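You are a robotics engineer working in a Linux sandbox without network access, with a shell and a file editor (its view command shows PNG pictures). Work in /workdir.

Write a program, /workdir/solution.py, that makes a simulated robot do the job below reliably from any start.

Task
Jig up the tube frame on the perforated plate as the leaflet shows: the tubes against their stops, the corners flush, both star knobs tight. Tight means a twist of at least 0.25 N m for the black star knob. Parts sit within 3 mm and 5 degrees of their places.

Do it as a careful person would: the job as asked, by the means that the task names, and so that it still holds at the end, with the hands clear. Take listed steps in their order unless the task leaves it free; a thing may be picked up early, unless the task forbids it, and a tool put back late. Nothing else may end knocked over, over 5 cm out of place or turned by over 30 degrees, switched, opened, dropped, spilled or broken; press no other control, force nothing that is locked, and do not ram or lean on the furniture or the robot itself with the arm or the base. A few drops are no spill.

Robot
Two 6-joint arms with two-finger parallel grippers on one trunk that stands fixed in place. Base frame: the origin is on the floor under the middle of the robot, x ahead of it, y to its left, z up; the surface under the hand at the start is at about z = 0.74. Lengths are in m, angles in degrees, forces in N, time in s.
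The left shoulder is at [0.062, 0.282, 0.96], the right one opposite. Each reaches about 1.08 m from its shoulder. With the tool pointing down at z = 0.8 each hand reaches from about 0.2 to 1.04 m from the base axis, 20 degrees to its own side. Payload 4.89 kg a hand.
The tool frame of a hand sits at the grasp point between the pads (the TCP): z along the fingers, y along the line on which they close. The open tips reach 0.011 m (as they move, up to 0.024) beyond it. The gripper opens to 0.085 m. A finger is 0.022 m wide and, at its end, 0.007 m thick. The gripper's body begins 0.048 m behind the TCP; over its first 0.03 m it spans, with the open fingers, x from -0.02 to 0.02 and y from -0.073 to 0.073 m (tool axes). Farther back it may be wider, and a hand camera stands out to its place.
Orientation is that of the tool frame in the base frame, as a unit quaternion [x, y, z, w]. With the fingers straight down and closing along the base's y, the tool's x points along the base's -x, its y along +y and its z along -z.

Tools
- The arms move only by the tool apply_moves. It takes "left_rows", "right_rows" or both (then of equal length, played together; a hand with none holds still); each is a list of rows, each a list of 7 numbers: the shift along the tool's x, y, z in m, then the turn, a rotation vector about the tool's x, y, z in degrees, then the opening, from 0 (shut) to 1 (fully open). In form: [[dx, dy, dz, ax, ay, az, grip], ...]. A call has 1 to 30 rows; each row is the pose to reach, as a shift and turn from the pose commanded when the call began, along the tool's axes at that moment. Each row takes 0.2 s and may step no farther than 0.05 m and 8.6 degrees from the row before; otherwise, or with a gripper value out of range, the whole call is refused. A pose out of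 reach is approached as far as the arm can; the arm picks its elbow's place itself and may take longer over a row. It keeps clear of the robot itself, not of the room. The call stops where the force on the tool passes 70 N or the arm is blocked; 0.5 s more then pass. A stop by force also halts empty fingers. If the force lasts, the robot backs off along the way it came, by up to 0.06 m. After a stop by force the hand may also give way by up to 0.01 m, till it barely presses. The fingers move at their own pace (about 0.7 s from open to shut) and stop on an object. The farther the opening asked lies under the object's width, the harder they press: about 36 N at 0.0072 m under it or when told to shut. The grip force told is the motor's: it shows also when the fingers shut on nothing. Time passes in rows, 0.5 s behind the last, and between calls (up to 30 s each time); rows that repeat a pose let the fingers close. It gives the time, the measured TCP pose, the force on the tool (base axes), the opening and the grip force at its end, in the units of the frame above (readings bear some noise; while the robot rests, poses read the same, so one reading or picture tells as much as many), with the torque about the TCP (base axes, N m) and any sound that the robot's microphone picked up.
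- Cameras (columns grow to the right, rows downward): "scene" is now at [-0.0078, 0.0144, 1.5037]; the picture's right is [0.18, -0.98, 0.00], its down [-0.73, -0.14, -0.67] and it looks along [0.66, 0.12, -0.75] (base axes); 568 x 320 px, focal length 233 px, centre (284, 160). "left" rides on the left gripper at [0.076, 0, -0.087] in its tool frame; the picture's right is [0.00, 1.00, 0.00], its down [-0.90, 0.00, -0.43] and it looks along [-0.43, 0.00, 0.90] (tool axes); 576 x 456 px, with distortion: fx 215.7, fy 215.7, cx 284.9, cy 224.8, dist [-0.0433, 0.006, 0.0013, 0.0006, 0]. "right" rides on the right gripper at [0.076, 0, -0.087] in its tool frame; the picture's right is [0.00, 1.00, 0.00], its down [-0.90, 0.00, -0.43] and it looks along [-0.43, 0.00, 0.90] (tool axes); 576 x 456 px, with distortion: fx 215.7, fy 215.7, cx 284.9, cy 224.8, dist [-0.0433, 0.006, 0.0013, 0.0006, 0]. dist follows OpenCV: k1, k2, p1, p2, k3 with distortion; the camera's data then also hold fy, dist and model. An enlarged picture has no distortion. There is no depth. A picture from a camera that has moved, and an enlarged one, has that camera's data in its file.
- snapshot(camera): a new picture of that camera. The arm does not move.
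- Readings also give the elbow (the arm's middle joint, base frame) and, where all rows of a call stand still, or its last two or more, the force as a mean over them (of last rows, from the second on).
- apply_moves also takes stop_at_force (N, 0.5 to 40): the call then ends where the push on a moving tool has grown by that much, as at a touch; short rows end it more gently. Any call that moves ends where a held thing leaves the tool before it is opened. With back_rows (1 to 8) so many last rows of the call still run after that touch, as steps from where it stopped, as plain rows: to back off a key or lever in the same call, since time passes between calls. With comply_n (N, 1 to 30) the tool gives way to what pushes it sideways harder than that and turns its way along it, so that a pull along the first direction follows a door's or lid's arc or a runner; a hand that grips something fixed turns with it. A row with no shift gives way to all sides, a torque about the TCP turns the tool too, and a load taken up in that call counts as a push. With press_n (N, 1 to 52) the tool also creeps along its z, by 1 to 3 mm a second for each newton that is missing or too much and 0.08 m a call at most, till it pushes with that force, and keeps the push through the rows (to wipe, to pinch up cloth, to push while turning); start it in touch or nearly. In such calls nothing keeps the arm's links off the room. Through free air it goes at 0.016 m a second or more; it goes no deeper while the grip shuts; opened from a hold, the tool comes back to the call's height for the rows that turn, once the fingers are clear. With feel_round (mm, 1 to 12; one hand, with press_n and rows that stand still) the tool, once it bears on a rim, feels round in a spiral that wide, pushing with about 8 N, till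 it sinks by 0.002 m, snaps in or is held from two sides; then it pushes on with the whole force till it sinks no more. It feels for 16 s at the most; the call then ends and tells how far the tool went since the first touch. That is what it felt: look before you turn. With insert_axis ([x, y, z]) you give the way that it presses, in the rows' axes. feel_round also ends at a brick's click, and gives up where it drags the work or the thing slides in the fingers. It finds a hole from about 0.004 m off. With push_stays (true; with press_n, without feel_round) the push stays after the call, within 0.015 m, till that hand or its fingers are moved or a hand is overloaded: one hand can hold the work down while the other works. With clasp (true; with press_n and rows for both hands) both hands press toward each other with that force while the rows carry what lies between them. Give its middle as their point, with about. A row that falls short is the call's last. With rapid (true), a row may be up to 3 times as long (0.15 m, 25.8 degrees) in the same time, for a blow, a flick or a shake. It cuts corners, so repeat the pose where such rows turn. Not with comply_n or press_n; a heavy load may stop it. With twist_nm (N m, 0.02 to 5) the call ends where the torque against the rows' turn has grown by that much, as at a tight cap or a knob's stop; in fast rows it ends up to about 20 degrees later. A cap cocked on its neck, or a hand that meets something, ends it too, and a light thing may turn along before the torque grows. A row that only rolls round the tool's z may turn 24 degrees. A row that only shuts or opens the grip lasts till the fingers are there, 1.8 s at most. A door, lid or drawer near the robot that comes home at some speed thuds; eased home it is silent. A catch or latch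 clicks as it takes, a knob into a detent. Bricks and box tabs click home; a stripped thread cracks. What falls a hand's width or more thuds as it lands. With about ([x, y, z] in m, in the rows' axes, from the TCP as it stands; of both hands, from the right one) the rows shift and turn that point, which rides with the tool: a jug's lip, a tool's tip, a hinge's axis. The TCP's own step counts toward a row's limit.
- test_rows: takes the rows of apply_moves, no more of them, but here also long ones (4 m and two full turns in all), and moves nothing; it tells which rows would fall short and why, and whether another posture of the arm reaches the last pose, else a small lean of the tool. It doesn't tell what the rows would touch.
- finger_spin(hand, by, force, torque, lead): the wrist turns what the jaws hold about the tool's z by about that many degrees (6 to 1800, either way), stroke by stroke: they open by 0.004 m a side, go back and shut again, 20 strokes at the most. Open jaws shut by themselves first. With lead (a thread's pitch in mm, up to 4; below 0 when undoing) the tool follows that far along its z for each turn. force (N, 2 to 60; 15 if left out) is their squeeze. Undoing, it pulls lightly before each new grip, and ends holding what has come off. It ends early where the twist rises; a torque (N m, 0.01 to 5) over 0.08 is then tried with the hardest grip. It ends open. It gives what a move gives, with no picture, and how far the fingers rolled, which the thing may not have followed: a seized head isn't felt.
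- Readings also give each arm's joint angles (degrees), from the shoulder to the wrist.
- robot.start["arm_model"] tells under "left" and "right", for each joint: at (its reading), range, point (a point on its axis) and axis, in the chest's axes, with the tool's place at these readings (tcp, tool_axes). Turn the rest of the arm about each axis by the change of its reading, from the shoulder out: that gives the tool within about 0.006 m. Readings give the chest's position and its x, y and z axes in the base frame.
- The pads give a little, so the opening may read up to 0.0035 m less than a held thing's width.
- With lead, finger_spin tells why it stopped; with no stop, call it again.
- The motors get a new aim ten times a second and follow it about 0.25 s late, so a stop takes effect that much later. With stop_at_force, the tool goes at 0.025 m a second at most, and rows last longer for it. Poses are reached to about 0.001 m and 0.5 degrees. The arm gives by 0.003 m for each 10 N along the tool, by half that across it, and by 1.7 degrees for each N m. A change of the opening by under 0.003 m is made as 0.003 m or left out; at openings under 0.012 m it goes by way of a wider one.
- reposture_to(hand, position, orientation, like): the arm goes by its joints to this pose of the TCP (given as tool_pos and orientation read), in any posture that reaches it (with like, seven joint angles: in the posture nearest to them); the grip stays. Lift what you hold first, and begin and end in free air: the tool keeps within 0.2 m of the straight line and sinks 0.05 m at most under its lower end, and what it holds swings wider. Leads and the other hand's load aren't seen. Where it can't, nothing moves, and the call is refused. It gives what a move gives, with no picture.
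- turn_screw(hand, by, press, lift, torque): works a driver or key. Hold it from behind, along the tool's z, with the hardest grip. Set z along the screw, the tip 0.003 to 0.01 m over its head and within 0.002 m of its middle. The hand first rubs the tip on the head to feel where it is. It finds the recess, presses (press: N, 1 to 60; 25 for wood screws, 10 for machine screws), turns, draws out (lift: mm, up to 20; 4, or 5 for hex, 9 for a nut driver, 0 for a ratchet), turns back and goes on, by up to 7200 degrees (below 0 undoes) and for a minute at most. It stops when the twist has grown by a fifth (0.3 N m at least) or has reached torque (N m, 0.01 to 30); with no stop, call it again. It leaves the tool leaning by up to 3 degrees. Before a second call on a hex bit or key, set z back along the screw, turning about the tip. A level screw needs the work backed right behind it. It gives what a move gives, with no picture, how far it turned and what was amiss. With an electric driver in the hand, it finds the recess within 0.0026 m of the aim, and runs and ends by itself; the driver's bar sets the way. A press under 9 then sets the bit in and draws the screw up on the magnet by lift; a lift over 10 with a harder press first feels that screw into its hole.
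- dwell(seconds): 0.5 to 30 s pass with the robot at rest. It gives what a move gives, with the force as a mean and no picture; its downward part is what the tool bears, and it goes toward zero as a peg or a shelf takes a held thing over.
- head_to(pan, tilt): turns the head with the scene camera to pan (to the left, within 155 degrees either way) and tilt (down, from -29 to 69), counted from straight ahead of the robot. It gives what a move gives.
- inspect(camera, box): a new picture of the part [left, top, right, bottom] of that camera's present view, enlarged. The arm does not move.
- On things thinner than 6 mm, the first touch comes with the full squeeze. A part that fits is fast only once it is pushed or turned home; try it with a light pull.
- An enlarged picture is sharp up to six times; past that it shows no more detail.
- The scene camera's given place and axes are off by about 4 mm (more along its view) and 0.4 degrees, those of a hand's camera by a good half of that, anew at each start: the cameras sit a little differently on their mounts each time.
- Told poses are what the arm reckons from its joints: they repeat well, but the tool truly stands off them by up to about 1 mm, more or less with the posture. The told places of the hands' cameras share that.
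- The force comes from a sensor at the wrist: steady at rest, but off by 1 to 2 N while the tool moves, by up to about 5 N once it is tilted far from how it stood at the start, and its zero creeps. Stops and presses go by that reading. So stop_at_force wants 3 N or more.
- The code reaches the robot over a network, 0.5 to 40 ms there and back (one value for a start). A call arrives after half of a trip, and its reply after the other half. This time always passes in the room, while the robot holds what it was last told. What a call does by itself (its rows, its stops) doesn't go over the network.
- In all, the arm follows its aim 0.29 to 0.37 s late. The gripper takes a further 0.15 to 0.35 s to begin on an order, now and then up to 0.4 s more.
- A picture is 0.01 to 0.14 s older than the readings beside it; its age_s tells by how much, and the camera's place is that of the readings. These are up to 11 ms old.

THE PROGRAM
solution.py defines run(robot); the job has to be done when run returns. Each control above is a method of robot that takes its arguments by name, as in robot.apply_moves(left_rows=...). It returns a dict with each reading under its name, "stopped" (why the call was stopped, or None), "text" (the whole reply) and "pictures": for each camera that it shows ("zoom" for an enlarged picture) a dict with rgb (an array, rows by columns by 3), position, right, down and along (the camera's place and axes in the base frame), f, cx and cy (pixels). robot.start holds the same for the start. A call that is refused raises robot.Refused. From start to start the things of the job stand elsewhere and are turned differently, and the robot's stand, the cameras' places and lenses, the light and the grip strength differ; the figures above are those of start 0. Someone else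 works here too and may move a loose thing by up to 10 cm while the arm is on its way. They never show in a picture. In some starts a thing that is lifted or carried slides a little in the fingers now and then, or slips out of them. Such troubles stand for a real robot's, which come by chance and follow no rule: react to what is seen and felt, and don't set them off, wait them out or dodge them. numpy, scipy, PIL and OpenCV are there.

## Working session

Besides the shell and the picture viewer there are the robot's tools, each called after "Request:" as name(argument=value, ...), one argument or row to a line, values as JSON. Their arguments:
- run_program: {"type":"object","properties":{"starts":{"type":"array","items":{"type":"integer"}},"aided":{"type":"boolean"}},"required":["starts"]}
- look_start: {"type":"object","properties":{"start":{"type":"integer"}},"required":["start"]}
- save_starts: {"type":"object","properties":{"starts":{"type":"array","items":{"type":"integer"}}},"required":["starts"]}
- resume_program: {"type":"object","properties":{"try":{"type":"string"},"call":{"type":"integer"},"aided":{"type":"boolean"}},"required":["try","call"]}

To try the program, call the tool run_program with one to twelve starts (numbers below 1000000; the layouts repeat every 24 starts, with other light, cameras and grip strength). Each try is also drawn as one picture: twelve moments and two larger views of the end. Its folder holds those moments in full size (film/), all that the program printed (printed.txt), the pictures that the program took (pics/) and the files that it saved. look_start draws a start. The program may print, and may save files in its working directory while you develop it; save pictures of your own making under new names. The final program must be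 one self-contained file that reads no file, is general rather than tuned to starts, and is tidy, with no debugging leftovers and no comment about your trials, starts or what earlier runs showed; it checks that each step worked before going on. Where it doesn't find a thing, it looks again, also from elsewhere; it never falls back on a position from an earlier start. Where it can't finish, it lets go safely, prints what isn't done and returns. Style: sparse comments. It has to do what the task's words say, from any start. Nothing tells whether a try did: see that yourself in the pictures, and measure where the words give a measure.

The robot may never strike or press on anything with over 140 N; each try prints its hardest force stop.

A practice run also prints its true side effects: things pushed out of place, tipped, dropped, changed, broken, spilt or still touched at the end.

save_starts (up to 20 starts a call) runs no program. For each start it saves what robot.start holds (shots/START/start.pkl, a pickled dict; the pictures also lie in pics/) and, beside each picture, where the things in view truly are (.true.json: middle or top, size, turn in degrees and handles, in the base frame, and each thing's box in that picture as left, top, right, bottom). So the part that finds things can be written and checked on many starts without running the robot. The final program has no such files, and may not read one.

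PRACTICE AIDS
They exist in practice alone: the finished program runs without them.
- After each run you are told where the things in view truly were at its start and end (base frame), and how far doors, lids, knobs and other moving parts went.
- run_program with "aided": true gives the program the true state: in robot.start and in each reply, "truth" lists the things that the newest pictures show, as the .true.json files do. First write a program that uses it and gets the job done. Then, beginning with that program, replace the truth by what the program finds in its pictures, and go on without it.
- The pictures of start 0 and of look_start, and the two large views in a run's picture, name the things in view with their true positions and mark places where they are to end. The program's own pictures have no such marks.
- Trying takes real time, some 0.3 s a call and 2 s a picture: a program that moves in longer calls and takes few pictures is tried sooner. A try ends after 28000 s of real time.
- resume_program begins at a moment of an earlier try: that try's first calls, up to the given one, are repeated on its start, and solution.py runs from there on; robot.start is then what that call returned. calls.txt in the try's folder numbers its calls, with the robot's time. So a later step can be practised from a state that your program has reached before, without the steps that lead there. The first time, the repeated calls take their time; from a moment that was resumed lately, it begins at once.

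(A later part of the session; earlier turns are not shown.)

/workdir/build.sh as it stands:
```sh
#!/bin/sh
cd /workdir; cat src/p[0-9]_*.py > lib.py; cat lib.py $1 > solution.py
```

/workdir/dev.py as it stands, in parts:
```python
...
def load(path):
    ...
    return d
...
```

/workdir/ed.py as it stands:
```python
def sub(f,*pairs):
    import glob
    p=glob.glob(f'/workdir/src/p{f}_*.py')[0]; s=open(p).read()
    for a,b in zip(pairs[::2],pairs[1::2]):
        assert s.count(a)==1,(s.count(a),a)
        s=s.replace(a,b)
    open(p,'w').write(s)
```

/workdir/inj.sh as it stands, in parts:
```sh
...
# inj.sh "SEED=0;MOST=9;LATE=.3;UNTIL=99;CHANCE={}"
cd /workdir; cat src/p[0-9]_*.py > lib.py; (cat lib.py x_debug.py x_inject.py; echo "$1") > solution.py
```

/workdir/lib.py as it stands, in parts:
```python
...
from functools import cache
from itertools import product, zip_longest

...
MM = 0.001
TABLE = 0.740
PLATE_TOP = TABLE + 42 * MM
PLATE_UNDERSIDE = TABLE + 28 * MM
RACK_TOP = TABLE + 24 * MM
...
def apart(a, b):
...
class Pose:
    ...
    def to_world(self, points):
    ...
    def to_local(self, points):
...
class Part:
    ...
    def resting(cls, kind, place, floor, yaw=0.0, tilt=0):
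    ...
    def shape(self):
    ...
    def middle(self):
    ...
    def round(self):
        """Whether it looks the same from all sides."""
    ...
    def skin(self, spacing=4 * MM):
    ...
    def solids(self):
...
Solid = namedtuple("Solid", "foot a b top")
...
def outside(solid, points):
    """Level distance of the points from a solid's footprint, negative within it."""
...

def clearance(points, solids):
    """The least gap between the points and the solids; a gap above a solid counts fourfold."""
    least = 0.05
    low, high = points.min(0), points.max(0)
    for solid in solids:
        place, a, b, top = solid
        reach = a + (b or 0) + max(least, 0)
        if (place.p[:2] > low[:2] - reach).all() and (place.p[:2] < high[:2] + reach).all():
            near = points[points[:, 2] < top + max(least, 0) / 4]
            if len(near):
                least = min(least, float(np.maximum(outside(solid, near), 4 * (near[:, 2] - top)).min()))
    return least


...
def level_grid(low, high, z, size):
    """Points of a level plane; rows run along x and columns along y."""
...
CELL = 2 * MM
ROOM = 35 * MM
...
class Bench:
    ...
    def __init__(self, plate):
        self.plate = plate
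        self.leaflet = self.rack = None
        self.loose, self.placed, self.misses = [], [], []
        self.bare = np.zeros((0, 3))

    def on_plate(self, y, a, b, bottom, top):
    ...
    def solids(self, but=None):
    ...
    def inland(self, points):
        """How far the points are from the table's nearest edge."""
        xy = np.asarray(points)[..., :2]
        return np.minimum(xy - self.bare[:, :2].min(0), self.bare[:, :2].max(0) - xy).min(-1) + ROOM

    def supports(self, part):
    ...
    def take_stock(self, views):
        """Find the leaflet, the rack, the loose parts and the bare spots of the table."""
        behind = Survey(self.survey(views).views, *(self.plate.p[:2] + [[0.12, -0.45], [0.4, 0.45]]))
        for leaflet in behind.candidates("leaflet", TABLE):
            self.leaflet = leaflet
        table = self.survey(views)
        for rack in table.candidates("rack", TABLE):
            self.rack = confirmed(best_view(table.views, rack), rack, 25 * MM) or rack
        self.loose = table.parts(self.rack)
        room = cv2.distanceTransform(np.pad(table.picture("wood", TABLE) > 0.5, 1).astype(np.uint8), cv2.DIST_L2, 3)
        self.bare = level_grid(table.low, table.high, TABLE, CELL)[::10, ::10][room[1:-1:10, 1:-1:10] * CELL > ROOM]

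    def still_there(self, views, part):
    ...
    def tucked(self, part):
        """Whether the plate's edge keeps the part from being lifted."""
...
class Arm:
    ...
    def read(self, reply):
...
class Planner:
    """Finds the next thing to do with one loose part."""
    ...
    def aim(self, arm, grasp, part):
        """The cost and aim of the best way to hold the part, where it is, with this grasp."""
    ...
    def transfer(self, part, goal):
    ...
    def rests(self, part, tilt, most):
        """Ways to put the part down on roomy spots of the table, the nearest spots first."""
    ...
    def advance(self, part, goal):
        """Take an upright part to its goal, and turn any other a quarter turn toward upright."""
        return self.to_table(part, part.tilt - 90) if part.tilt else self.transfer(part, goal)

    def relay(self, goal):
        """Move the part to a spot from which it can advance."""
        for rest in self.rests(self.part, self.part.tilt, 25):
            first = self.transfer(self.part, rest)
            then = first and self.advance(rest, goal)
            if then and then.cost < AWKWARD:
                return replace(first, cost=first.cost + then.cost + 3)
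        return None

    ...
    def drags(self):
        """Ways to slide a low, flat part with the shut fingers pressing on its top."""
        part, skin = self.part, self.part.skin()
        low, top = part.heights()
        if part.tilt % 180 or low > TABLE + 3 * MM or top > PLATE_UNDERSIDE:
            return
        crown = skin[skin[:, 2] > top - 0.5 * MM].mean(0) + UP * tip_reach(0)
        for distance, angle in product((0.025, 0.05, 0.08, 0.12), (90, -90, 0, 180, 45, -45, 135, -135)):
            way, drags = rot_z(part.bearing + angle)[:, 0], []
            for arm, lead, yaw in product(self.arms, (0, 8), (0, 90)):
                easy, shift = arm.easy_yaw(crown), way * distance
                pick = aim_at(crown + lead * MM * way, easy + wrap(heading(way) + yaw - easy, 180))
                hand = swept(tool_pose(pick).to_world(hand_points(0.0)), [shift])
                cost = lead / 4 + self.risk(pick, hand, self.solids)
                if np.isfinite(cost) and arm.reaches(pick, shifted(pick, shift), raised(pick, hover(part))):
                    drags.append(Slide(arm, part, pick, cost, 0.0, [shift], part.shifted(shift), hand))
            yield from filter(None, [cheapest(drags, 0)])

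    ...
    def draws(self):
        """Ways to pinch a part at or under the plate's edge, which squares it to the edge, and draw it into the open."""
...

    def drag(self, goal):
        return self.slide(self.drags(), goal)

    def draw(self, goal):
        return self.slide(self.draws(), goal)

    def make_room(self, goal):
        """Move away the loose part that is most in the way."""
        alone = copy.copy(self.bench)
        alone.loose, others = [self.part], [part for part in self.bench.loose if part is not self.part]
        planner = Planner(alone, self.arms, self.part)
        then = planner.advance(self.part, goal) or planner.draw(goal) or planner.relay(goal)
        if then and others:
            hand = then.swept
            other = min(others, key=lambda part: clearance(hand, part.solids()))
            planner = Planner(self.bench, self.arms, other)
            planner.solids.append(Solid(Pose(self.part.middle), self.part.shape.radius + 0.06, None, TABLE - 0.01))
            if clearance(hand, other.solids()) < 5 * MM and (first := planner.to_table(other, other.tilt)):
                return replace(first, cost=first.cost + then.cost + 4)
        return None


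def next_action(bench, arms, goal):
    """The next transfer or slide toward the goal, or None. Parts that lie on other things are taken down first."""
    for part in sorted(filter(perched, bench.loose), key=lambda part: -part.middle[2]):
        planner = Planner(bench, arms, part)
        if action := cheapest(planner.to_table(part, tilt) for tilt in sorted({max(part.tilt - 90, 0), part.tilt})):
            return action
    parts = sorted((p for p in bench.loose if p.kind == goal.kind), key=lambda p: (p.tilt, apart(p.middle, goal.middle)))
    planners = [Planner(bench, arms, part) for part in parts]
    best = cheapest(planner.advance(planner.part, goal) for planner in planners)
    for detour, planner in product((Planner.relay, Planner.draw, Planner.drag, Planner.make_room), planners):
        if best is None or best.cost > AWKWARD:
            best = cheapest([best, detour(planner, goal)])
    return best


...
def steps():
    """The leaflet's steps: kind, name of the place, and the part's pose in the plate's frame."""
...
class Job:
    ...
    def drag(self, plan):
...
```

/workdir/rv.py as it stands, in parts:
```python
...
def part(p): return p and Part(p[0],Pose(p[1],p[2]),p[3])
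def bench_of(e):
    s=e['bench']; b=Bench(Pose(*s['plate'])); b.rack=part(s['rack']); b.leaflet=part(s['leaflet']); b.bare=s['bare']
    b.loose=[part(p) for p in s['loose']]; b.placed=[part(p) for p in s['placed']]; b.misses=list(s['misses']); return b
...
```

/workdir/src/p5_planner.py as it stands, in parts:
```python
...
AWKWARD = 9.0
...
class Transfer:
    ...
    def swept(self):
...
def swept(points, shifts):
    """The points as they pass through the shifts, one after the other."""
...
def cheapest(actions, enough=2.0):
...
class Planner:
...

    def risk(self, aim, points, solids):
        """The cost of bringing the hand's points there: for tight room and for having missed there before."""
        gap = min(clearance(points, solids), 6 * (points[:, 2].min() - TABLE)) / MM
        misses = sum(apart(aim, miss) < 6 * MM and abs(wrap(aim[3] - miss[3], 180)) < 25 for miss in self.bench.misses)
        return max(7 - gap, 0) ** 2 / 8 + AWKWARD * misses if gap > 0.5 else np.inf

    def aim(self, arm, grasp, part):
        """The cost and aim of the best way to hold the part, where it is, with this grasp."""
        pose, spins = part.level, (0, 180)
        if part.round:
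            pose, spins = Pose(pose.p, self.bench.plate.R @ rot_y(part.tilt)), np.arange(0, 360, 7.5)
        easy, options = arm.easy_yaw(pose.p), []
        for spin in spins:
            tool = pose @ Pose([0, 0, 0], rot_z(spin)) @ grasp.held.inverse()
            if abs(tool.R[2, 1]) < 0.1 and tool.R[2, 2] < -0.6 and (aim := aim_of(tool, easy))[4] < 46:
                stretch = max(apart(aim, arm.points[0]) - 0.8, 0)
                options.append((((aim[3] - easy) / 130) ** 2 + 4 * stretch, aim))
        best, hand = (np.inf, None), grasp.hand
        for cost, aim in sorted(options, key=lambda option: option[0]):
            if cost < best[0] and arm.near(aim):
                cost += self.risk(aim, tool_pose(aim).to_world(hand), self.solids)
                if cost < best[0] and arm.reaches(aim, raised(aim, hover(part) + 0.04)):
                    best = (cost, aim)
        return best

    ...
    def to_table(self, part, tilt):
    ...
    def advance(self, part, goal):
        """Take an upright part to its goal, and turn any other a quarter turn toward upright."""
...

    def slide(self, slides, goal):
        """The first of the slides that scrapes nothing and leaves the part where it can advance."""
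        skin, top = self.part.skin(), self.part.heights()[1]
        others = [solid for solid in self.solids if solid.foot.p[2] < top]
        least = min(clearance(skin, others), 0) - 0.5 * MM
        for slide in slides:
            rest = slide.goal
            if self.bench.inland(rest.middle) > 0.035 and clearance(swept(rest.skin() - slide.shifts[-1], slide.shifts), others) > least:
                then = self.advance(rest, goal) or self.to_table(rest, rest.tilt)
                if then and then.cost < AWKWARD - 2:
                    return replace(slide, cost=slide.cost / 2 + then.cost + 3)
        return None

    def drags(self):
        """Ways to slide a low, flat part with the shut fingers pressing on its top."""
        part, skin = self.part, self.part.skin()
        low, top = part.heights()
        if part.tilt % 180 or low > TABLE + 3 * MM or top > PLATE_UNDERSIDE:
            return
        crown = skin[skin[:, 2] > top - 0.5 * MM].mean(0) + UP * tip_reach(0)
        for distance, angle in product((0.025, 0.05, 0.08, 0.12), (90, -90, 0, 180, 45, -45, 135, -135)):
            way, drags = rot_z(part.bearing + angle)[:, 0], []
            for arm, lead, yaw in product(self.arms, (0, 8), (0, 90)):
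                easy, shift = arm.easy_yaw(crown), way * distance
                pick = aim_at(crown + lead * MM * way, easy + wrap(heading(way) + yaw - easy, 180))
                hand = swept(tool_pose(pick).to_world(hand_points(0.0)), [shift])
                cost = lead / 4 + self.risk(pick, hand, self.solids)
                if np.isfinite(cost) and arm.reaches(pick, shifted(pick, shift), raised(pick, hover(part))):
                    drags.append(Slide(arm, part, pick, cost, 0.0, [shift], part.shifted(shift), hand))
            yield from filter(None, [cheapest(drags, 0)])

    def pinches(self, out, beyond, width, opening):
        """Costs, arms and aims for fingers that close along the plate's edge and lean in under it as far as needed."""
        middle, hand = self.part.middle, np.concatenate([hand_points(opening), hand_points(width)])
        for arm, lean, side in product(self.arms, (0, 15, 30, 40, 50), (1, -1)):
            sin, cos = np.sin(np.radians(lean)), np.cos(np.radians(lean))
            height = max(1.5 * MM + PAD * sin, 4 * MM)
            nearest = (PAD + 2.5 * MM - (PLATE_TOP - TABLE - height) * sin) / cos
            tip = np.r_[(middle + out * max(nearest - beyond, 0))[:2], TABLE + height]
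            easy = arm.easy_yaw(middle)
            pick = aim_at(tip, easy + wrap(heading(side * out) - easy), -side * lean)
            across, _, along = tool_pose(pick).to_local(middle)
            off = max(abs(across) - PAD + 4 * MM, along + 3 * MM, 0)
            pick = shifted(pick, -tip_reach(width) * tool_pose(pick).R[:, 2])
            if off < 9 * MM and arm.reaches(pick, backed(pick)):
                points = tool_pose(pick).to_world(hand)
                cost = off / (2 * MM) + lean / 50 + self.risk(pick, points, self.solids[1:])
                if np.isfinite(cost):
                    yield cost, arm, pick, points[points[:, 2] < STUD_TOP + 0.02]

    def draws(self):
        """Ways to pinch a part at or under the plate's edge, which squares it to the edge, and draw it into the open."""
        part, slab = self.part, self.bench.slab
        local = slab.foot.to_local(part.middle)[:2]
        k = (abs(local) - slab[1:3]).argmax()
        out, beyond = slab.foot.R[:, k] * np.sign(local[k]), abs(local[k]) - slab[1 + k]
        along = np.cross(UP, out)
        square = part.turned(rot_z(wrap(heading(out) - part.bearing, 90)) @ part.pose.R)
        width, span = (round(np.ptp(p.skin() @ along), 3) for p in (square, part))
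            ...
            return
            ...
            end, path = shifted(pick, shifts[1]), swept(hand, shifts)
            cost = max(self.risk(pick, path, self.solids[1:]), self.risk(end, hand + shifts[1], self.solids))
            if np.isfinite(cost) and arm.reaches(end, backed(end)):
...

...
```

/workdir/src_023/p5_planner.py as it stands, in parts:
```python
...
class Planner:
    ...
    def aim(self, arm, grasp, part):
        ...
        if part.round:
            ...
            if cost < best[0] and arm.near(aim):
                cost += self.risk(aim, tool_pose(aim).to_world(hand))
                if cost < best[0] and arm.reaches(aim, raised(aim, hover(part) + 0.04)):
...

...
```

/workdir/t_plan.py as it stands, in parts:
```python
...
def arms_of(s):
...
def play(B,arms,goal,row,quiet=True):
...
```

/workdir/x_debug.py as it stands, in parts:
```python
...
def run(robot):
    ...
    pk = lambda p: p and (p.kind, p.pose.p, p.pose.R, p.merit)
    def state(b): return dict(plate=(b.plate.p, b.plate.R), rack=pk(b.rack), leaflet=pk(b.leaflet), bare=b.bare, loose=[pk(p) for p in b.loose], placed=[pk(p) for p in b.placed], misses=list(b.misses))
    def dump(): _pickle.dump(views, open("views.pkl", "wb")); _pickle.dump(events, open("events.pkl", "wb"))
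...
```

```bash
cd /workdir && cat > t_x.py <<'EOF'
from t_plan import *
np.set_printoptions(precision=1,suppress=True,linewidth=200)
s=0
for kind,x,y,yaw,tilt in (('stop',-40,153,0,90),('stop',-60,170,80,90),('stop',-112,187,-13,90),('stop',40,-153,0,90)):
    arms=arms_of(s); B=pickle.load(open(f'v/bench{s}.pkl','rb'))
    G=[Part(k,B.plate@pose) for k,_,pose in steps()]
    n=max(i for i,g in enumerate(G) if g.kind==kind)
    for g in G[:n+1]:
        B.loose.remove([p for p in B.loose if p.kind==g.kind][0])
    B.placed=G[:n]
    p=Part.resting(kind,B.plate.to_world([x*MM,y*MM,0]),TABLE,yaw,tilt); B.loose.append(p)
    P=Planner(B,arms,p); r=P.risk
    def risk(aim,pts,solids):
        c=r(aim,pts,solids); g=[clearance(pts,[so]) for so in solids]; so=solids[np.argmin(g)]
        if len(log)<7: log.append(1); print('   risk',aim[3:],len(pts),c,round(min(g)*1e3,1),B.plate.to_local(so.foot.p)*1e3,round((so.top-TABLE)*1e3))
        return c
    log=[];P.risk=risk
    D=list(P.draws()); print(kind,x,y,len(D),[(d.shifts[1]*1e3,round(d.cost,1)) for d in D[:4]])
EOF
python t_x.py
```

```text
   risk [ 89.7 -40. ] 5128 inf -2.7 [  0. 150.   0.] 64
   risk [-90.3  40. ] 5128 inf -2.7 [  0. 150.   0.] 64
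   risk [ 89.7 -50. ] 5128 inf -5.7 [  0. 150.   0.] 64
   risk [-90.3  50. ] 5128 inf -22.1 [-50.8 254.4 -42. ] 24
stop -40 153 0 []
   risk [ 89.7 -15. ] 5128 0.0 11.1 [-50.8 254.4 -42. ] 24
   risk [-90.3  15. ] 5128 0.0 11.1 [-50.8 254.4 -42. ] 24
   risk [ 89.7 -30. ] 5128 0.0 13.0 [-50.8 254.4 -42. ] 24
   risk [-90.3  30. ] 5128 0.0 13.0 [-50.8 254.4 -42. ] 24
   risk [ 89.7 -40. ] 5128 0.0 8.0 [-50.8 254.4 -42. ] 24
   risk [-90.3  40. ] 5128 0.0 8.0 [-50.8 254.4 -42. ] 24
   risk [ 89.7 -50. ] 5128 4.377346666188802 1.1 [-50.8 254.4 -42. ] 24
stop -60 170 17 [(array([-100. ,    0.5,    0. ]), 4.5), (array([-120. ,    0.5,    0. ]), 0.0), (array([-140. ,    0.6,    0. ]), 0.0), (array([-160. ,    0.7,    0. ]), 0.0)]
   risk [89.7  0. ] 5128 0.0 7.5 [-50.8 254.4 -42. ] 24
   risk [-90.3   0. ] 5128 0.0 7.5 [-50.8 254.4 -42. ] 24
   risk [ 89.7 -15. ] 5128 1.577012732534853 3.4 [-50.8 254.4 -42. ] 24
   risk [-90.3  15. ] 5128 1.577012732534853 3.4 [-50.8 254.4 -42. ] 24
   risk [ 89.7 -30. ] 5128 inf -2.2 [-50.8 254.4 -42. ] 24
   risk [-90.3  30. ] 5128 inf -2.2 [-50.8 254.4 -42. ] 24
   risk [ 89.7 -40. ] 5128 inf -5.6 [-50.8 254.4 -42. ] 24
stop -112 187 65 [(array([0., 0., 0.]), 2.5), (array([0., 0., 0.]), 2.5), (array([-20. ,   0.1,   0. ]), 2.5), (array([20. , -0.1,  0. ]), 2.5)]
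   risk [-90.3 -40. ] 5128 inf -2.7 [   0. -150.    0.] 64
   risk [89.7 40. ] 5128 inf -4.2 [ -29.6 -295.9  -42. ] 25
   risk [-90.3 -50. ] 5128 inf -5.7 [   0. -150.    0.] 64
   risk [89.7 50. ] 5128 inf -11.1 [ -29.6 -295.9  -42. ] 25
stop 40 -153 0 []
```

```bash
cd /workdir && python - <<'EOF'
from ed import sub
sub(1,
'''def clearance(points, solids):
    """The least gap between the points and the solids; a gap above a solid counts fourfold."""
''','''def clearance(points, solids, under=False):
    """The least gap between the points and the solids; a gap above one counts fourfold. Under frees the room below them."""
''',
'''            near = points[points[:, 2] < top + max(least, 0) / 4]
''','''            near = points[(points[:, 2] < top + max(least, 0) / 4) & (points[:, 2] > under * place.p[2])]
''')
sub(5,
'''    def risk(self, aim, points, solids):''','''    def risk(self, aim, points, under=False):''',
'''clearance(points, solids), 6 *''','''clearance(points, self.solids, under), 6 *''',
'''to_world(hand), self.solids)''','''to_world(hand))''',
'''self.risk(pick, hand, self.solids)''','''self.risk(pick, hand)''',
'''self.risk(pick, points, self.solids[1:])''','''self.risk(pick, points, under=True)''',
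'''max(self.risk(pick, path, self.solids[1:]), self.risk(end, hand + shifts[1], self.solids))''','''max(self.risk(pick, path, under=True), self.risk(end, hand + shifts[1]))''',
'''(0, 15, 30, 40, 50), (1, -1)''','''(0, 15, 30, 40, 45, 50), (1, -1)''')
s=open('src/p5_planner.py').read()
a=s.index('    def slide(self'); b=s.index('    def drags')
s=s[:a]+'''    def slide(self, slides, goal):
        """A good one of the slides that scrape nothing and leave the part where it can advance."""
        least = min(clearance(self.part.skin(), self.solids, under=True), 0) - 0.5 * MM

        def fits(slide):
            path = swept(slide.goal.skin() - slide.shifts[-1], slide.shifts)
            return (self.bench.inland(slide.goal.middle) > 0.025 and not self.bench.tucked(slide.goal)
                    and clearance(path, self.solids, under=True) > least)

        def followed_up(slide):
            then = self.advance(slide.goal, goal) or self.to_table(slide.goal, slide.goal.tilt)
            return then and replace(slide, cost=slide.cost / 2 + then.cost + 1)

        return cheapest(map(followed_up, islice(filter(fits, slides), 12)), AWKWARD)

'''+s[b:]
open('src/p5_planner.py','w').write(s)
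sub(1,'from itertools import product, zip_longest','from itertools import islice, product, zip_longest')
sub(3,'''        self.bare = level_grid(table.low, table.high, TABLE, CELL)[::10, ::10][room[1:-1:10, 1:-1:10] * CELL > ROOM]
''','''        grid, roomy = level_grid(table.low, table.high, TABLE, CELL), room[1:-1, 1:-1] * CELL > ROOM
        self.bare = grid[::10, ::10][roomy[::10, ::10]]
        self.corners = grid[roomy, :2].min(0) - ROOM, grid[roomy, :2].max(0) + ROOM
''',
'''        return np.minimum(xy - self.bare[:, :2].min(0), self.bare[:, :2].max(0) - xy).min(-1) + ROOM
''','''        return np.minimum(xy - self.corners[0], self.corners[1] - xy).min(-1)
''',
'''        self.bare = np.zeros((0, 3))
''','''        self.bare = self.corners = None
''')
s=open('x_debug.py').read().replace("bare=b.bare,","bare=b.bare, corners=b.corners,"); open('x_debug.py','w').write(s)
s=open('rv.py').read().replace("b.bare=s['bare']","b.bare=s['bare']; b.corners=s.get('corners',(b.plate.p[:2]+[-.2,-.65],b.plate.p[:2]+[.45,.65]))"); open('rv.py','w').write(s)
EOF
sh build.sh; cat t_find.py ds.py
```

```text
from ds import *
import time,sys
NAME={'silver stop':'stop','brass locating pin':'pin','long square tube':'long tube','short square tube':'short tube','orange clamp bar':'bar','thrust ring':'ring','drilled cross plate':'cross plate','black star knob':'knob'}
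for s in map(int,sys.argv[1:]):
    vs,p=survey(s);T=truth(s);t=time.time()
    B=Bench(p);B.take_stock(vs)
    pickle.dump(B,open(f'v/bench{s}.pkl','wb'))
    l=B.leaflet;R=B.rack
    print(s,f'{time.time()-t:.0f}s leaflet',(l.pose.p-p.p).round(3)[:2],round(l.pose.yaw,1),round(l.merit,2),'rack',(R.pose.p-p.p).round(4)[:2],round(R.pose.yaw,1),round(R.merit,2),'bare',len(B.bare),{k:B.missing(k) for k in COUNTS if B.missing(k)})
    row=[]
    for f in B.loose:
        d=min([apart(t['centre'],f.middle) for t in T if NAME[t['name']]==f.kind and abs(t['tilt']-f.tilt)<20]+[.099])
        row.append(f'{f.kind[:2]}{f.tilt or ""} {f.merit:.2f}'+(f'[{d*1e3:.1f}]' if d<.01 else '?'))
    print('   ',*row)
import pickle,glob,json
from lib import *
from dev import *
def survey(s):
    d=pickle.load(open(f'runs/016_start{s}/survey.pkl','rb'))
    out=[]
    for v in d['views']:
        m=d[v['side']]
        mount=Pose(m[0],m[1])
        if s==0 and v['side']=='right': mount=Pose(m[0]+np.array([0,.0022,.0046]),m[1])
        w=View(v['pic'],mount,Pose(*v['tool']),v['opening']);w.tag=v['tag'];w.side=v['side'];w.truth=v['truth']
        out.append(w)
    m=d['left']
    return out,Pose([m[2][0],m[2][1],PLATE_TOP],m[3])
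def truth(s):
    T={}
    vs,_=survey(s)
    for v in vs:
        for t in v.truth or []:
            T[(t['name'],tuple(np.round(t['centre'],3)))]=t
    return list(T.values())
def overlay(v,shape,pose,held=False,margin=20,size=380):
    pts,uv,n,_=v.outline(shape,pose,held)
    allp=v.project(pose.to_world(shape.edges(pose.to_local(v.camera.p))[0]))
    c=(allp.min(0)+allp.max(0))/2;h=(allp.max(0)-allp.min(0)).max()/2+margin;k=size/(2*h)
    M=np.array([[k,0,size/2-k*(c[0]-.5)],[0,k,size/2-k*(c[1]-.5)]])
    im=cv2.warpAffine(v.rgb*(0.75+.25*v.free[...,None]),M,(size,size),flags=cv2.INTER_CUBIC)
    im=np.ascontiguousarray(np.clip(im,0,255).astype(np.uint8))
    if len(uv):
        off,f=v.edge_offsets(uv,n,1.5,1)
        for q,o,g in zip(uv,off,f):
            q=(q-c)*k+size/2
            cv2.circle(im,(int(round(q[0])),int(round(q[1]))),1,(0,255,0) if g and abs(o)<1.2 else (255,0,0),-1)
    return im
```

```bash
cd /workdir && (python t_find.py 0 1 2 3 4 5 > v/o1.txt 2>&1 &); python t_find.py 6 7 8 9 10 11; sleep 8; cat v/o1.txt
```

```text
6 13s leaflet [ 0.24  -0.024] -3.0 0.46 rack [-0.0499  0.2538] 0.0 0.88 bare 647 {}
    lo 0.75[0.6] lo 0.72[0.6] cr 0.61? ba 0.71[0.6] ba 0.46[2.3] sh 0.71[2.5] sh 0.66[1.6] kn 0.63? kn 0.47? ri 0.44[1.7] ri 0.33[0.7] pi 0.57[1.0] pi 0.36[0.8] st 0.50[1.1] st 0.43[1.1] st 0.39[1.6] st 0.38[0.4] st 0.32[0.6] st 0.32[1.0]
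7 12s leaflet [0.226 0.02 ] -6.0 0.44 rack [-0.0502  0.254 ] 0.2 0.57 bare 627 {}
    lo 0.78[0.4] lo 0.77[1.5] cr 0.68? ba 0.76[0.2] ba 0.54[2.0] sh 0.68[1.3] sh 0.59[1.2] kn 0.47? kn 0.34? ri 0.53[2.2] ri 0.42[1.8] pi 0.55[1.3] pi 0.43[0.8] st 0.60[1.0] st 0.48[0.9] st 0.45[1.0] st 0.43[1.3] st 0.42[1.5] st 0.36[1.1]
8 11s leaflet [ 0.204 -0.006] 0.0 0.47 rack [-0.0499  0.2544] -0.0 0.82 bare 629 {}
    lo 0.82[1.1] lo 0.79[1.3] cr 0.83? ba 0.75[2.0] ba 0.67[2.2] sh 0.90[1.0] sh 0.82[0.8] kn 0.61? kn 0.55? ri 0.64[2.0] ri 0.58[2.1] pi 0.57[1.8] pi 0.54[2.4] st 0.62[1.8] st 0.62[1.6] st 0.59[1.4] st 0.49[1.3] st 0.42[1.2] st90 0.42[1.5]
9 11s leaflet [ 0.232 -0.008] -1.5 0.43 rack [-0.05   0.254] 0.2 1.0 bare 612 {}
    lo 0.74[0.4] lo 0.69[1.9] cr 0.65? ba 0.68[1.2] ba 0.54[1.1] sh 0.70[0.6] sh 0.64[1.2] kn 0.60? kn 0.51? ri 0.57[0.8] ri 0.46[0.9] pi 0.67[0.8] pi 0.42[0.5] st 0.54[0.8] st 0.52[0.9] st 0.51[0.9] st 0.47[0.3] st 0.39[0.3] st 0.39[0.9]
10 11s leaflet [ 0.246 -0.06 ] 7.5 0.44 rack [-0.0498  0.2564] -0.3 0.55 bare 634 {}
    lo 0.77[0.5] lo 0.74[0.3] cr 0.70? ba 0.63[1.1] ba 0.58[0.8] sh 0.71[0.5] sh 0.68[0.9] kn 0.54? kn 0.43? ri 0.49[0.6] ri 0.43[0.1] pi 0.57[1.0] pi 0.51[1.1] st 0.57[1.3] st 0.41[0.7] st 0.39[0.6] st 0.32[0.2] st 0.30[0.8] st90 0.30[0.4]
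11 12s leaflet [ 0.226 -0.09 ] 0.0 0.44 rack [-0.0498  0.2541] -0.0 0.75 bare 673 {}
    lo 0.91[0.6] lo 0.87[0.8] cr 0.89? ba 0.83[0.8] ba 0.68[0.5] sh 0.84[0.5] sh 0.81[1.0] kn 0.49? kn 0.44? ri 0.62[0.3] ri 0.50[1.1] pi 0.59[1.0] pi 0.42[0.8] st 0.66[0.4] st 0.64[0.3] st 0.62[0.5] st 0.57[0.4] st 0.55[0.3] st 0.52[0.3]
0 12s leaflet [ 0.242 -0.034] -15.0 0.43 rack [-0.0496  0.2546] -0.4 0.93 bare 650 {}
    lo 0.53[3.9] lo 0.39[4.5] cr 0.67[5.0] ba 0.64[1.6] ba 0.63[0.4] sh 0.68[4.1] sh 0.66[3.4] kn 0.42? kn 0.39? ri 0.48[1.5] ri 0.44[1.0] pi 0.56[0.8] pi 0.39[1.5] st 0.48[4.1] st 0.47[1.1] st 0.40[0.9] st 0.38[0.5] st 0.37[0.6] st 0.34[0.3]
1 11s leaflet [ 0.228 -0.076] -10.5 0.47 rack [-0.0498  0.2538] 0.1 0.71 bare 644 {}
    lo 0.84[1.1] lo 0.77[1.4] cr 0.74? ba 0.68[0.3] ba 0.67[0.5] sh 0.77[2.5] sh 0.77[2.5] kn 0.62? kn 0.55? ri 0.57[0.7] ri 0.44[1.6] pi 0.33[0.5] pi 0.21[1.8] st 0.67[0.8] st 0.43[0.2] st 0.40[0.7] st 0.38[0.6] st 0.36[0.4] st 0.28[0.8]
2 12s leaflet [ 0.224 -0.032] -4.5 0.44 rack [-0.0503  0.2543] 0.4 0.71 bare 654 {}
    lo 0.72[1.7] lo 0.71[1.3] cr 0.47? ba 0.78[2.2] ba 0.70[1.1] sh 0.75[1.0] sh 0.49[0.7] kn 0.59? kn 0.51? ri 0.75[1.5] ri 0.52[2.9] pi 0.46[3.0] pi 0.27[0.5] st 0.58[0.6] st 0.56[2.0] st 0.56[1.2] st 0.51[2.7] st 0.50[1.2] st 0.44[1.6]
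3 12s leaflet [ 0.21  -0.084] -6.0 0.45 rack [-0.0497  0.2553] 0.0 0.9 bare 587 {}
    lo 0.82[0.9] lo 0.81[0.5] cr 0.65? ba 0.69[0.8] ba 0.65[0.8] sh 0.78[0.7] sh 0.72[0.3] kn 0.49? kn 0.39? ri 0.52[0.4] ri 0.50[0.9] pi 0.65[0.9] pi 0.44[0.1] st 0.57[1.2] st 0.47[0.6] st 0.44[0.5] st 0.43[0.7] st 0.40[0.3] st 0.36[0.1]
4 12s leaflet [ 0.204 -0.046] 6.0 0.42 rack [-0.0495  0.2554] -0.3 0.89 bare 661 {}
    lo 0.85[1.3] lo 0.84[0.8] cr 0.77? ba 0.72[0.5] ba 0.71[1.3] sh 0.90[0.5] sh 0.82[1.4] kn 0.49? kn 0.47? ri 0.67[0.8] ri 0.60[0.9] pi 0.63[1.3] pi 0.44[0.4] st 0.63[0.9] st 0.61[0.6] st 0.52[0.3] st 0.48[1.7] st 0.47[0.1] st90 0.43[1.5]
5 12s leaflet [0.21  0.018] -1.5 0.45 rack [-0.0501  0.2536] 0.4 0.57 bare 590 {}
    lo 0.73[0.9] lo 0.66[1.9] cr 0.83? ba 0.67[0.8] ba 0.63[1.6] sh 0.64[1.4] sh 0.52[2.2] kn 0.45? kn 0.42? ri 0.41[1.4] ri 0.40[0.8] pi 0.63[1.2] pi 0.33[1.0] st 0.63[2.0] st 0.47[1.5] st 0.42[0.2] st 0.40[0.3] st 0.35[1.1] st 0.28[0.8]
```

```bash
cd /workdir && cat > t_mc.py <<'EOF'
from t_plan import *
def case(seed,kinds):
    rng=np.random.default_rng(seed); s=int(rng.integers(12)); kind=kinds[rng.integers(len(kinds))]
    arms=arms_of(s); B=pickle.load(open(f'v/bench{s}.pkl','rb'))
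    G=[Part(k,B.plate@pose) for k,_,pose in steps()]
    n=int(rng.choice([i for i,g in enumerate(G) if g.kind==kind]))
    for g in G[:n+1]:
        src=min([p for p in B.loose if p.kind==g.kind],key=lambda p:apart(p.middle,g.middle)); B.loose.remove(src)
    B.placed=G[:n]
    while True:
        u=rng.uniform(0,1)**1.7; xy=(src.middle*(1-u)+G[n].middle*u)[:2]+rng.normal(0,.03,2)
        tilt={'stop':rng.choice([90,90,90,0,180]),'pin':90,'knob':rng.choice([0,50,50,180])}.get(kind,0)
        yaw=rng.uniform(0,360) if rng.random()<.6 else rng.normal(0,8)+180*rng.integers(2)
        for floor in ([TABLE,RACK_TOP,PLATE_TOP] if rng.random()<.3 else [PLATE_TOP,RACK_TOP,TABLE]):
            p=Part.resting(kind,xy,floor,yaw,int(tilt))
            base={PLATE_TOP:B.slab,RACK_TOP:B.rack.solids()[0]}.get(floor)
            if base and outside(base,p.middle)>-.004: continue
            if floor==TABLE and (outside(B.slab,p.middle)<-.025 or outside(B.rack.solids()[0],p.middle)<0): continue
            sk=p.skin(); sk=sk[sk[:,2]>floor+.001]
            if clearance(sk,B.solids(),under=True)>0 and B.inland(p.middle)>.01:
                B.loose.append(p); return s,arms,B,G,n,p
if __name__=="__main__":
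    kinds=sys.argv[3].split(',')
    for seed in range(int(sys.argv[1]),int(sys.argv[2])):
        s,arms,B,G,n,p=case(seed,kinds); row=[]; T=time.time()
        ok=all(play(B,arms,g,row) for g in G[n:] if g.kind==p.kind)
        rel=((p.middle-[*B.plate.p[:2],TABLE])*1e3).round().astype(int)
        print('ok ' if ok else 'BAD',seed,s,n,p.kind,p.tilt,rel,round(p.bearing),f'{time.time()-T:.0f}s',*(row if not ok or any('DRA' in r for r in row) else []),flush=True)
EOF
(timeout 560 python t_mc.py 0 80 stop > v/o1.txt 2>&1 &); timeout 560 python t_mc.py 100 200 "pin,long tube,short tube,cross plate,bar,ring,knob" > v/o2.txt 2>&1; sleep 3; grep -c ^ok v/o1.txt v/o2.txt; grep -h "BAD\|DRA\|Error\|line" v/o1.txt v/o2.txt | cut -c1-260
```

```text
v/o1.txt:56
v/o2.txt:87
BAD 3 9 0 stop 90 [-61 163  12] 172 0s stop:NONE(0s)
ok  4 8 5 stop 90 [ -3 178  12] -71 6s DRAW stop l [ 90. -30.] [-160.   -0.] c3.6 2s; stop90 VIA l c6.3 [-90.  20.]>[ 0. 20.] 2s; stop90 VIA l c2.6 [  0. -45.]>[23. 45.] 1s;
ok  8 8 1 stop 90 [-82 184  12] -138 3s DRAW stop l [ 90. -15.] [-80.  -0.] c3.1 0s; stop90 VIA l c0.0 [ 0. 45.]>[ 23. -45.] 0s;
ok  11 1 0 stop 90 [-80 174  12] -175 17s DRAW stop l [ 90. -15.] [140.   1.] c6.2 2s; knob VIA l c9.3 [-7.  0.]>[8. 0.] 4s; DRAW stop l [ 90. -40.] [180.  51.] c4.0 2s; stop90 VIA l c4.9 [ 0. -0.]>[-90.   0.] 4s; stop90 VIA l c1.0 [ 90. -50.]>[-7. 40.] 0s; st
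ok  29 11 0 stop 90 [-88 184  12] 142 3s DRAW stop l [-90.  15.] [-80.  -0.] c4.2 1s; stop90 VIA l c2.6 [ 0. 40.]>[ 23. -50.] 1s;
ok  33 10 2 stop 90 [-61 184  12] 144 3s stop90 VIA l c4.5 [ 1. -0.]>[180.   0.] 1s; stop90 VIA l c0.0 [ -0. -45.]>[22. 45.] 0s; DRAW stop l [ 90. -15.] [-100.    1.] c4.9 0s; stop90 VIA l c1.8 [-0. 40.]>[ 30. -50.] 0s;
BAD 40 6 4 stop 90 [ 76 197  12] 115 0s stop:NONE(0s)
BAD 52 11 3 stop 90 [-104   86   12] 2 0s stop:NONE(0s)
BAD 55 11 4 stop 90 [ 54 181  12] 12 2s stop:NONE(2s)
BAD 110 7 18 knob 0 [31 56 55] 0 21s knob:NONE(21s)
BAD 111 5 9 long tube 0 [  16 -176   12] 6 2s long tube:NONE(2s)
BAD 117 1 17 knob 0 [126 170  13] 0 3s knob:NONE(3s)
BAD 133 6 17 knob 50 [100 262  17] -15 5s knob50 VIA l c7.8 [-15.   0.]>[0. 0.] 4s; knob50 VIA l c4.7 [  0. -50.]>[-0. 40.] 1s; knob50 VIA l c6.8 [-0. 40.]>[-0. 40.] 0s; knob50 VIA l c6.8 [-0. 40.]>[-0. 40.] 0s; knob50 VIA l c6.8 [-0. 40.]>[-0. 40.] 0s; knob50
BAD 134 9 17 knob 0 [ 58 153  13] 0 3s knob:NONE(3s)
BAD 136 11 7 pin 90 [-58 188  11] -177 29s DRAW pin l [90.  0.] [-0.  0.] c7.7 4s; DRAW pin l [90.  0.] [-0.  0.] c7.7 4s; DRAW pin l [90.  0.] [-0.  0.] c7.7 4s; DRAW pin l [90.  0.] [-0.  0.] c7.7 3s; DRAW pin l [90.  0.] [-0.  0.] c7.7 4s; DRAW pin l [90.  
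BAD 137 5 17 knob 50 [ 95 160  59] 124 5s knob50 VIA l c5.7 [124.   0.]>[-0.  0.] 0s; knob50 VIA l c7.8 [-0.  0.]>[-0.  0.] 2s; knob50 VIA l c4.7 [ -0. -50.]>[-0. 40.] 1s; knob50 VIA l c6.8 [-0. 40.]>[-0. 40.] 0s; knob50 VIA l c6.8 [-0. 40.]>[-0. 40.] 0s; knob
ok  161 11 12 cross plate 0 [ -27 -206    5] -75 1s DRAG cross plate r [-75.   0.] [ 13. -48.] c1.8 1s;
BAD 164 6 6 pin 90 [-109  -51   11] 11 0s pin:NONE(0s)
BAD 166 11 15 ring 0 [120 172   4] 0 3s ring:NONE(3s)
ok  169 10 12 cross plate 0 [ -33 -224    5] 149 0s DRAG cross plate l [-121.    0.] [-13. -21.] c1.4 0s;
ok  176 2 18 knob 180 [ 78 188  13] -5 7s DRAW knob l [ 91. -15.] [20. 38.] c3.6 3s; knob180 VIA l c1.6 [-52.  40.]>[-90. -50.] 3s; knob90 VIA l c0.6 [-90.  45.]>[ 46. -45.] 0s;
BAD 179 11 17 knob 50 [ 8 60 59] -44 1s knob:NONE(1s)
ok  183 11 18 knob 180 [ 87 173  13] 137 7s DRAW knob l [ 90. -45.] [20. 53.] c4.1 3s; knob180 VIA l c1.6 [-52.  40.]>[-90. -50.] 3s; knob90 VIA l c0.5 [-90.  45.]>[ 23. -45.] 0s;
ok  188 5 7 pin 90 [ 46 183  11] 3 13s DRAW pin l [-89.   0.] [-180.   -2.] c8.6 4s; DRAW pin l [ 91. -15.] [-40.  -0.] c2.1 4s; pin90 VIA l c7.0 [ 1. -0.]>[45. -0.] 4s; pin90 VIA l c4.0 [-135.   40.]>[ 31. -50.] 1s;
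BAD 191 1 17 knob 50 [121 259  17] -84 4s knob50 VIA l c11.5 [-84.  45.]>[ 0. 45.] 2s; knob50 VIA l c7.8 [  0. -45.]>[-0. 45.] 0s; knob50 VIA l c6.8 [-0. 40.]>[-0. 40.] 0s; knob50 VIA l c6.8 [-0. 40.]>[-0. 40.] 0s; knob50 VIA l c6.8 [-0. 40.]>[-0. 40.] 0s; kno
BAD 194 11 17 knob 50 [112 221  17] 110 1s knob50 VIA l c7.3 [110. -50.]>[-0. 40.] 1s; knob50 VIA l c6.8 [-0. 40.]>[-0. 40.] 0s; knob50 VIA l c6.8 [-0. 40.]>[-0. 40.] 0s; knob50 VIA l c6.8 [-0. 40.]>[-0. 40.] 0s; knob50 VIA l c6.8 [-0. 40.]>[-0. 40.] 0s; knob5
BAD 196 3 17 knob 50 [103 229  17] -163 4s knob50 VIA l c9.2 [-163.  -20.]>[ -0. -20.] 2s; knob50 VIA l c4.7 [ -0. -50.]>[-0. 40.] 0s; knob50 VIA l c6.8 [-0. 40.]>[-0. 40.] 0s; knob50 VIA l c6.8 [-0. 40.]>[-0. 40.] 0s; knob50 VIA l c6.8 [-0. 40.]>[-0. 40.] 0s;
```

```bash
cd /workdir && python - <<'EOF'
from ed import sub
sub(5,
'''return self.to_table(part, part.tilt - 90) if part.tilt''','''return self.to_table(part, max(part.tilt - 90, 0)) if part.tilt''',
'''    def relay(self, goal):
        """Move the part to a spot from which it can advance."""
        for rest in self.rests(self.part, self.part.tilt, 25):
            first = self.transfer(self.part, rest)
''','''    def relay(self, part, goal):
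        """Move the part to a spot from which it can advance."""
        for rest in self.rests(part, part.tilt, 25):
            first = self.transfer(part, rest)
''',
'''self.advance(slide.goal, goal) or self.to_table(slide.goal, slide.goal.tilt)''','''self.advance(slide.goal, goal) or self.relay(slide.goal, goal)''',
'''    def drag(self, goal):
        return self.slide(self.drags(), goal)

    def draw(self, goal):
        return self.slide(self.draws(), goal)

    def make_room(self, goal):
        """Move away the loose part that is most in the way."""
        alone = copy.copy(self.bench)
        alone.loose, others = [self.part], [part for part in self.bench.loose if part is not self.part]
        planner = Planner(alone, self.arms, self.part)
        then = planner.advance(self.part, goal) or planner.draw(goal) or planner.relay(goal)
        if then and others:
            hand = then.swept
            other = min(others, key=lambda part: clearance(hand, part.solids()))
            planner = Planner(self.bench, self.arms, other)
            planner.solids.append(Solid(Pose(self.part.middle), self.part.shape.radius + 0.06, None, TABLE - 0.01))
            if clearance(hand, other.solids()) < 5 * MM and (first := planner.to_table(other, other.tilt)):
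                return replace(first, cost=first.cost + then.cost + 4)
        return None
''','''    def detours(self, goal):
        yield self.relay(self.part, goal)
        yield self.slide(self.draws(), goal)
        yield self.slide(self.drags(), goal)

    def make_room(self, goal):
        """Move away the loose part that is most in the way."""
        alone = copy.copy(self.bench)
        alone.loose, others = [self.part], [part for part in self.bench.loose if part is not self.part]
        planner = Planner(alone, self.arms, self.part)
        then = cheapest(chain([planner.advance(self.part, goal)], planner.detours(goal)), AWKWARD)
        if then and others:
            other = min(others, key=lambda part: clearance(then.swept, part.solids()))
            planner = Planner(self.bench, self.arms, other)
            for place in (self.part, then.goal):
                planner.solids.append(Solid(Pose(place.middle), place.shape.radius + 0.06, None, TABLE - 0.01))
            if clearance(then.swept, other.solids()) < 5 * MM and (first := planner.to_table(other, other.tilt)):
                return replace(first, cost=first.cost + then.cost + 4)
        return None
''',
'''    for detour, planner in product((Planner.relay, Planner.draw, Planner.drag, Planner.make_room), planners):
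        if best is None or best.cost > AWKWARD:
            best = cheapest([best, detour(planner, goal)])
    return best
''','''    detours = (detour for planner in planners for detour in planner.detours(goal))
    return cheapest(chain([best], detours, (planner.make_room(goal) for planner in planners)), AWKWARD)
''',
'''        if part.tilt % 180 or low > TABLE + 3 * MM or top > PLATE_UNDERSIDE:
            return
''','''        if part.tilt % 180 or top - low > 28 * MM or min(abs(low - TABLE), abs(low - PLATE_TOP)) > 3 * MM:
            return
''',
'''            return (self.bench.inland(slide.goal.middle) > 0.025 and not self.bench.tucked(slide.goal)
                    and clearance(path, self.solids, under=True) > least)
''','''            middle, slab = slide.goal.middle, self.bench.slab
            room = self.bench.inland(middle) if middle[2] < PLATE_TOP else -outside(slab, middle)
            return room > 0.025 and not self.bench.tucked(slide.goal) and clearance(path, self.solids, under=True) > least
''',
'''least = min(clearance(self.part.skin(), self.solids, under=True), 0) - 0.5 * MM''','''least = min(clearance(self.part.skin(), self.solids, under=True), 0) - 0.5 * MM''')
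sub(1,'import islice,','import chain, islice,')
EOF
sh build.sh; cat > t_x.py <<'EOF'
from t_mc import *
np.set_printoptions(precision=1,suppress=True,linewidth=200)
for seed,kinds in [(3,0),(11,0),(40,0),(55,0),(111,1),(117,1),(134,1),(166,1),(110,1),(179,1)]:
    s,arms,B,G,n,p=case(seed,["stop"] if not kinds else "pin,long tube,short tube,cross plate,bar,ring,knob".split(','))
    rel=lambda q:((q-[*B.plate.p[:2],TABLE])*1e3).round().astype(int)
    print(seed,s,p.kind,p.tilt,rel(p.middle),round(p.bearing),'plate',B.plate.p*1e3,'near',[(q.kind,rel(q.middle)[:2]) for q in B.loose if q is not p and apart(q.middle,p.middle)<.12])
    A=copy.copy(B); A.loose=[p]
    P=Planner(A,arms,p); r=P.risk; log={}
    def risk(aim,pts,under=False):
        c=r(aim,pts,under); g=[clearance(pts,[so],under) for so in P.solids]; so=P.solids[np.argmin(g)]
        if len(log)<5 and len(pts)>4500: log[len(log)]=1; print('   risk',aim[3:],len(pts),round(c,1),round(min(g)*1e3,1),rel(so.foot.p),round((so.top-TABLE)*1e3))
        return c
    P.risk=risk
    D=list(P.draws()); print('  draws',len(D),[(d.shifts[1][:2]*1e3,round(d.cost,1)) for d in D[:5]]); P.risk=r
    print('  alone',[a and (type(a).__name__,round(a.cost,1)) for a in [P.advance(p,G[n]),*P.detours(G[n])]])
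EOF
python t_x.py
```

```text
3 9 stop 90 [-61 163  12] 172 plate [695.4  50.6 782. ] near [('stop', array([-25, 230])), ('stop', array([-75, 279])), ('stop', array([-125,  229]))]
   risk [ 90.3 -30. ] 5128 inf -4.6 [ 0  0 28] 42
   risk [-89.7  30. ] 5128 inf -4.6 [ 0  0 28] 42
   risk [ 90.3 -40. ] 5128 inf -7.6 [ 0  0 28] 42
   risk [-89.7  40. ] 5128 inf -7.6 [ 0  0 28] 42
   risk [ 90.3 -45. ] 5128 inf -6.7 [ 0  0 28] 42
  draws 0 []
  alone [None, None, None, None]
11 1 stop 90 [-80 174  12] -175 plate [794.9 -50.  782. ] near [('ring', array([-173,  197])), ('stop', array([  5, 186])), ('stop', array([-75, 280])), ('stop', array([-125,  279])), ('stop', array([-25, 280])), ('stop', array([-74, 230]))]
   risk [90.3  0. ] 5128 2.5 2.5 [ 0  0 28] 42
   risk [-89.7   0. ] 5128 2.5 2.5 [ 0  0 28] 42
   risk [ 90.3 -15. ] 5128 inf -0.8 [ 0  0 28] 42
   risk [-89.7  15. ] 5128 inf -0.8 [ 0  0 28] 42
   risk [ 90.3 -30. ] 5128 inf -0.5 [ 0  0 28] 42
  draws 30 [(array([-100. ,   -0.5]), 2.9), (array([-120.2,   49.9]), 2.9), (array([-120. ,   -0.6]), 2.9), (array([-140.2,   49.9]), 2.9), (array([-140. ,   -0.7]), 2.9)]
  alone [None, None, ('Slide', np.float64(8.1)), None]
40 6 stop 90 [ 76 197  12] 115 plate [745.4 100.1 782. ] near [('knob', array([167, 243])), ('pin', array([ 49, 195]))]
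   risk [90.3  0. ] 5128 inf -1.0 [-50 254   0] 24
   risk [-89.7   0. ] 5128 inf -1.0 [-50 254   0] 24
   risk [ 90.3 -15. ] 5128 inf -2.9 [-50 254   0] 24
   risk [-89.7  15. ] 5128 inf -2.9 [-50 254   0] 24
   risk [ 90.3 -30. ] 5128 inf -6.8 [-50 254   0] 24
  draws 0 []
  alone [None, None, None, None]
55 11 stop 90 [ 54 181  12] 12 plate [694.9   0.3 782. ] near [('knob', array([ 97, 198]))]
   risk [90.1  0. ] 5128 2.5 2.5 [ 0  0 28] 42
   risk [-89.9   0. ] 5128 2.5 2.5 [ 0  0 28] 42
   risk [ 90.1 -15. ] 5128 3.8 1.5 [ 0  0 28] 42
   risk [-89.9  15. ] 5128 3.8 1.5 [ 0  0 28] 42
   risk [ 90.1 -30. ] 5128 2.6 2.4 [-50 254   0] 24
  draws 58 [(array([-0.,  0.]), 2.5), (array([0., 0.]), 2.5), (array([-20.,  -0.]), 2.5), (array([20.,  0.]), 2.5), (array([39.9, 43.9]), 2.5)]
  alone [None, None, ('Slide', np.float64(5.5)), None]
111 5 long tube 0 [  16 -176   12] 6 plate [795.4 100.3 782. ] near []
  draws 0 []
  alone [None, None, None, None]
117 1 knob 0 [126 170  13] 0 plate [794.9 -50.  782. ] near []
  draws 0 []
  alone [None, None, None, None]
134 9 knob 0 [ 58 153  13] 0 plate [695.4  50.6 782. ] near []
   risk [ 90.3 -40. ] 5128 inf -7.7 [ 0  0 28] 42
   risk [-89.7  40. ] 5128 inf -7.7 [ 0  0 28] 42
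   risk [ 90.3 -45. ] 5128 inf -9.1 [ 0  0 28] 42
   risk [-89.7  45. ] 5128 inf -13.5 [-50 254   0] 24
   risk [ 90.3 -50. ] 5128 inf -12.6 [ 0  0 28] 42
  draws 0 []
  alone [None, None, None, None]
166 11 ring 0 [120 172   4] 0 plate [694.9   0.3 782. ] near [('knob', array([ 97, 198]))]
   risk [ 90.1 -15. ] 5128 inf -0.8 [ 0  0 28] 42
   risk [-89.9  15. ] 5128 inf -0.8 [ 0  0 28] 42
   risk [ 90.1 -30. ] 5128 inf -3.7 [ 0  0 28] 42
   risk [-89.9  30. ] 5128 inf -3.7 [ 0  0 28] 42
   risk [ 90.1 -40. ] 5128 inf -1.6 [ 0  0 28] 42
  draws 16 [(array([-0.1, 53.6]), 4.6), (array([-0.1, 53.6]), 4.6), (array([-20.1,  53.6]), 4.6), (array([19.9, 53.7]), 4.6), (array([39.9, 53.7]), 4.6)]
  alone [None, None, ('Slide', np.float64(3.4)), None]
110 7 knob 0 [31 56 55] 0 plate [645.4   0.9 782. ] near []
  draws 0 []
  alone [None, None, None, ('Slide', np.float64(2.7))]
179 11 knob 50 [ 8 60 59] -44 plate [694.9   0.3 782. ] near []
  draws 0 []
  alone [None, None, None, None]
```

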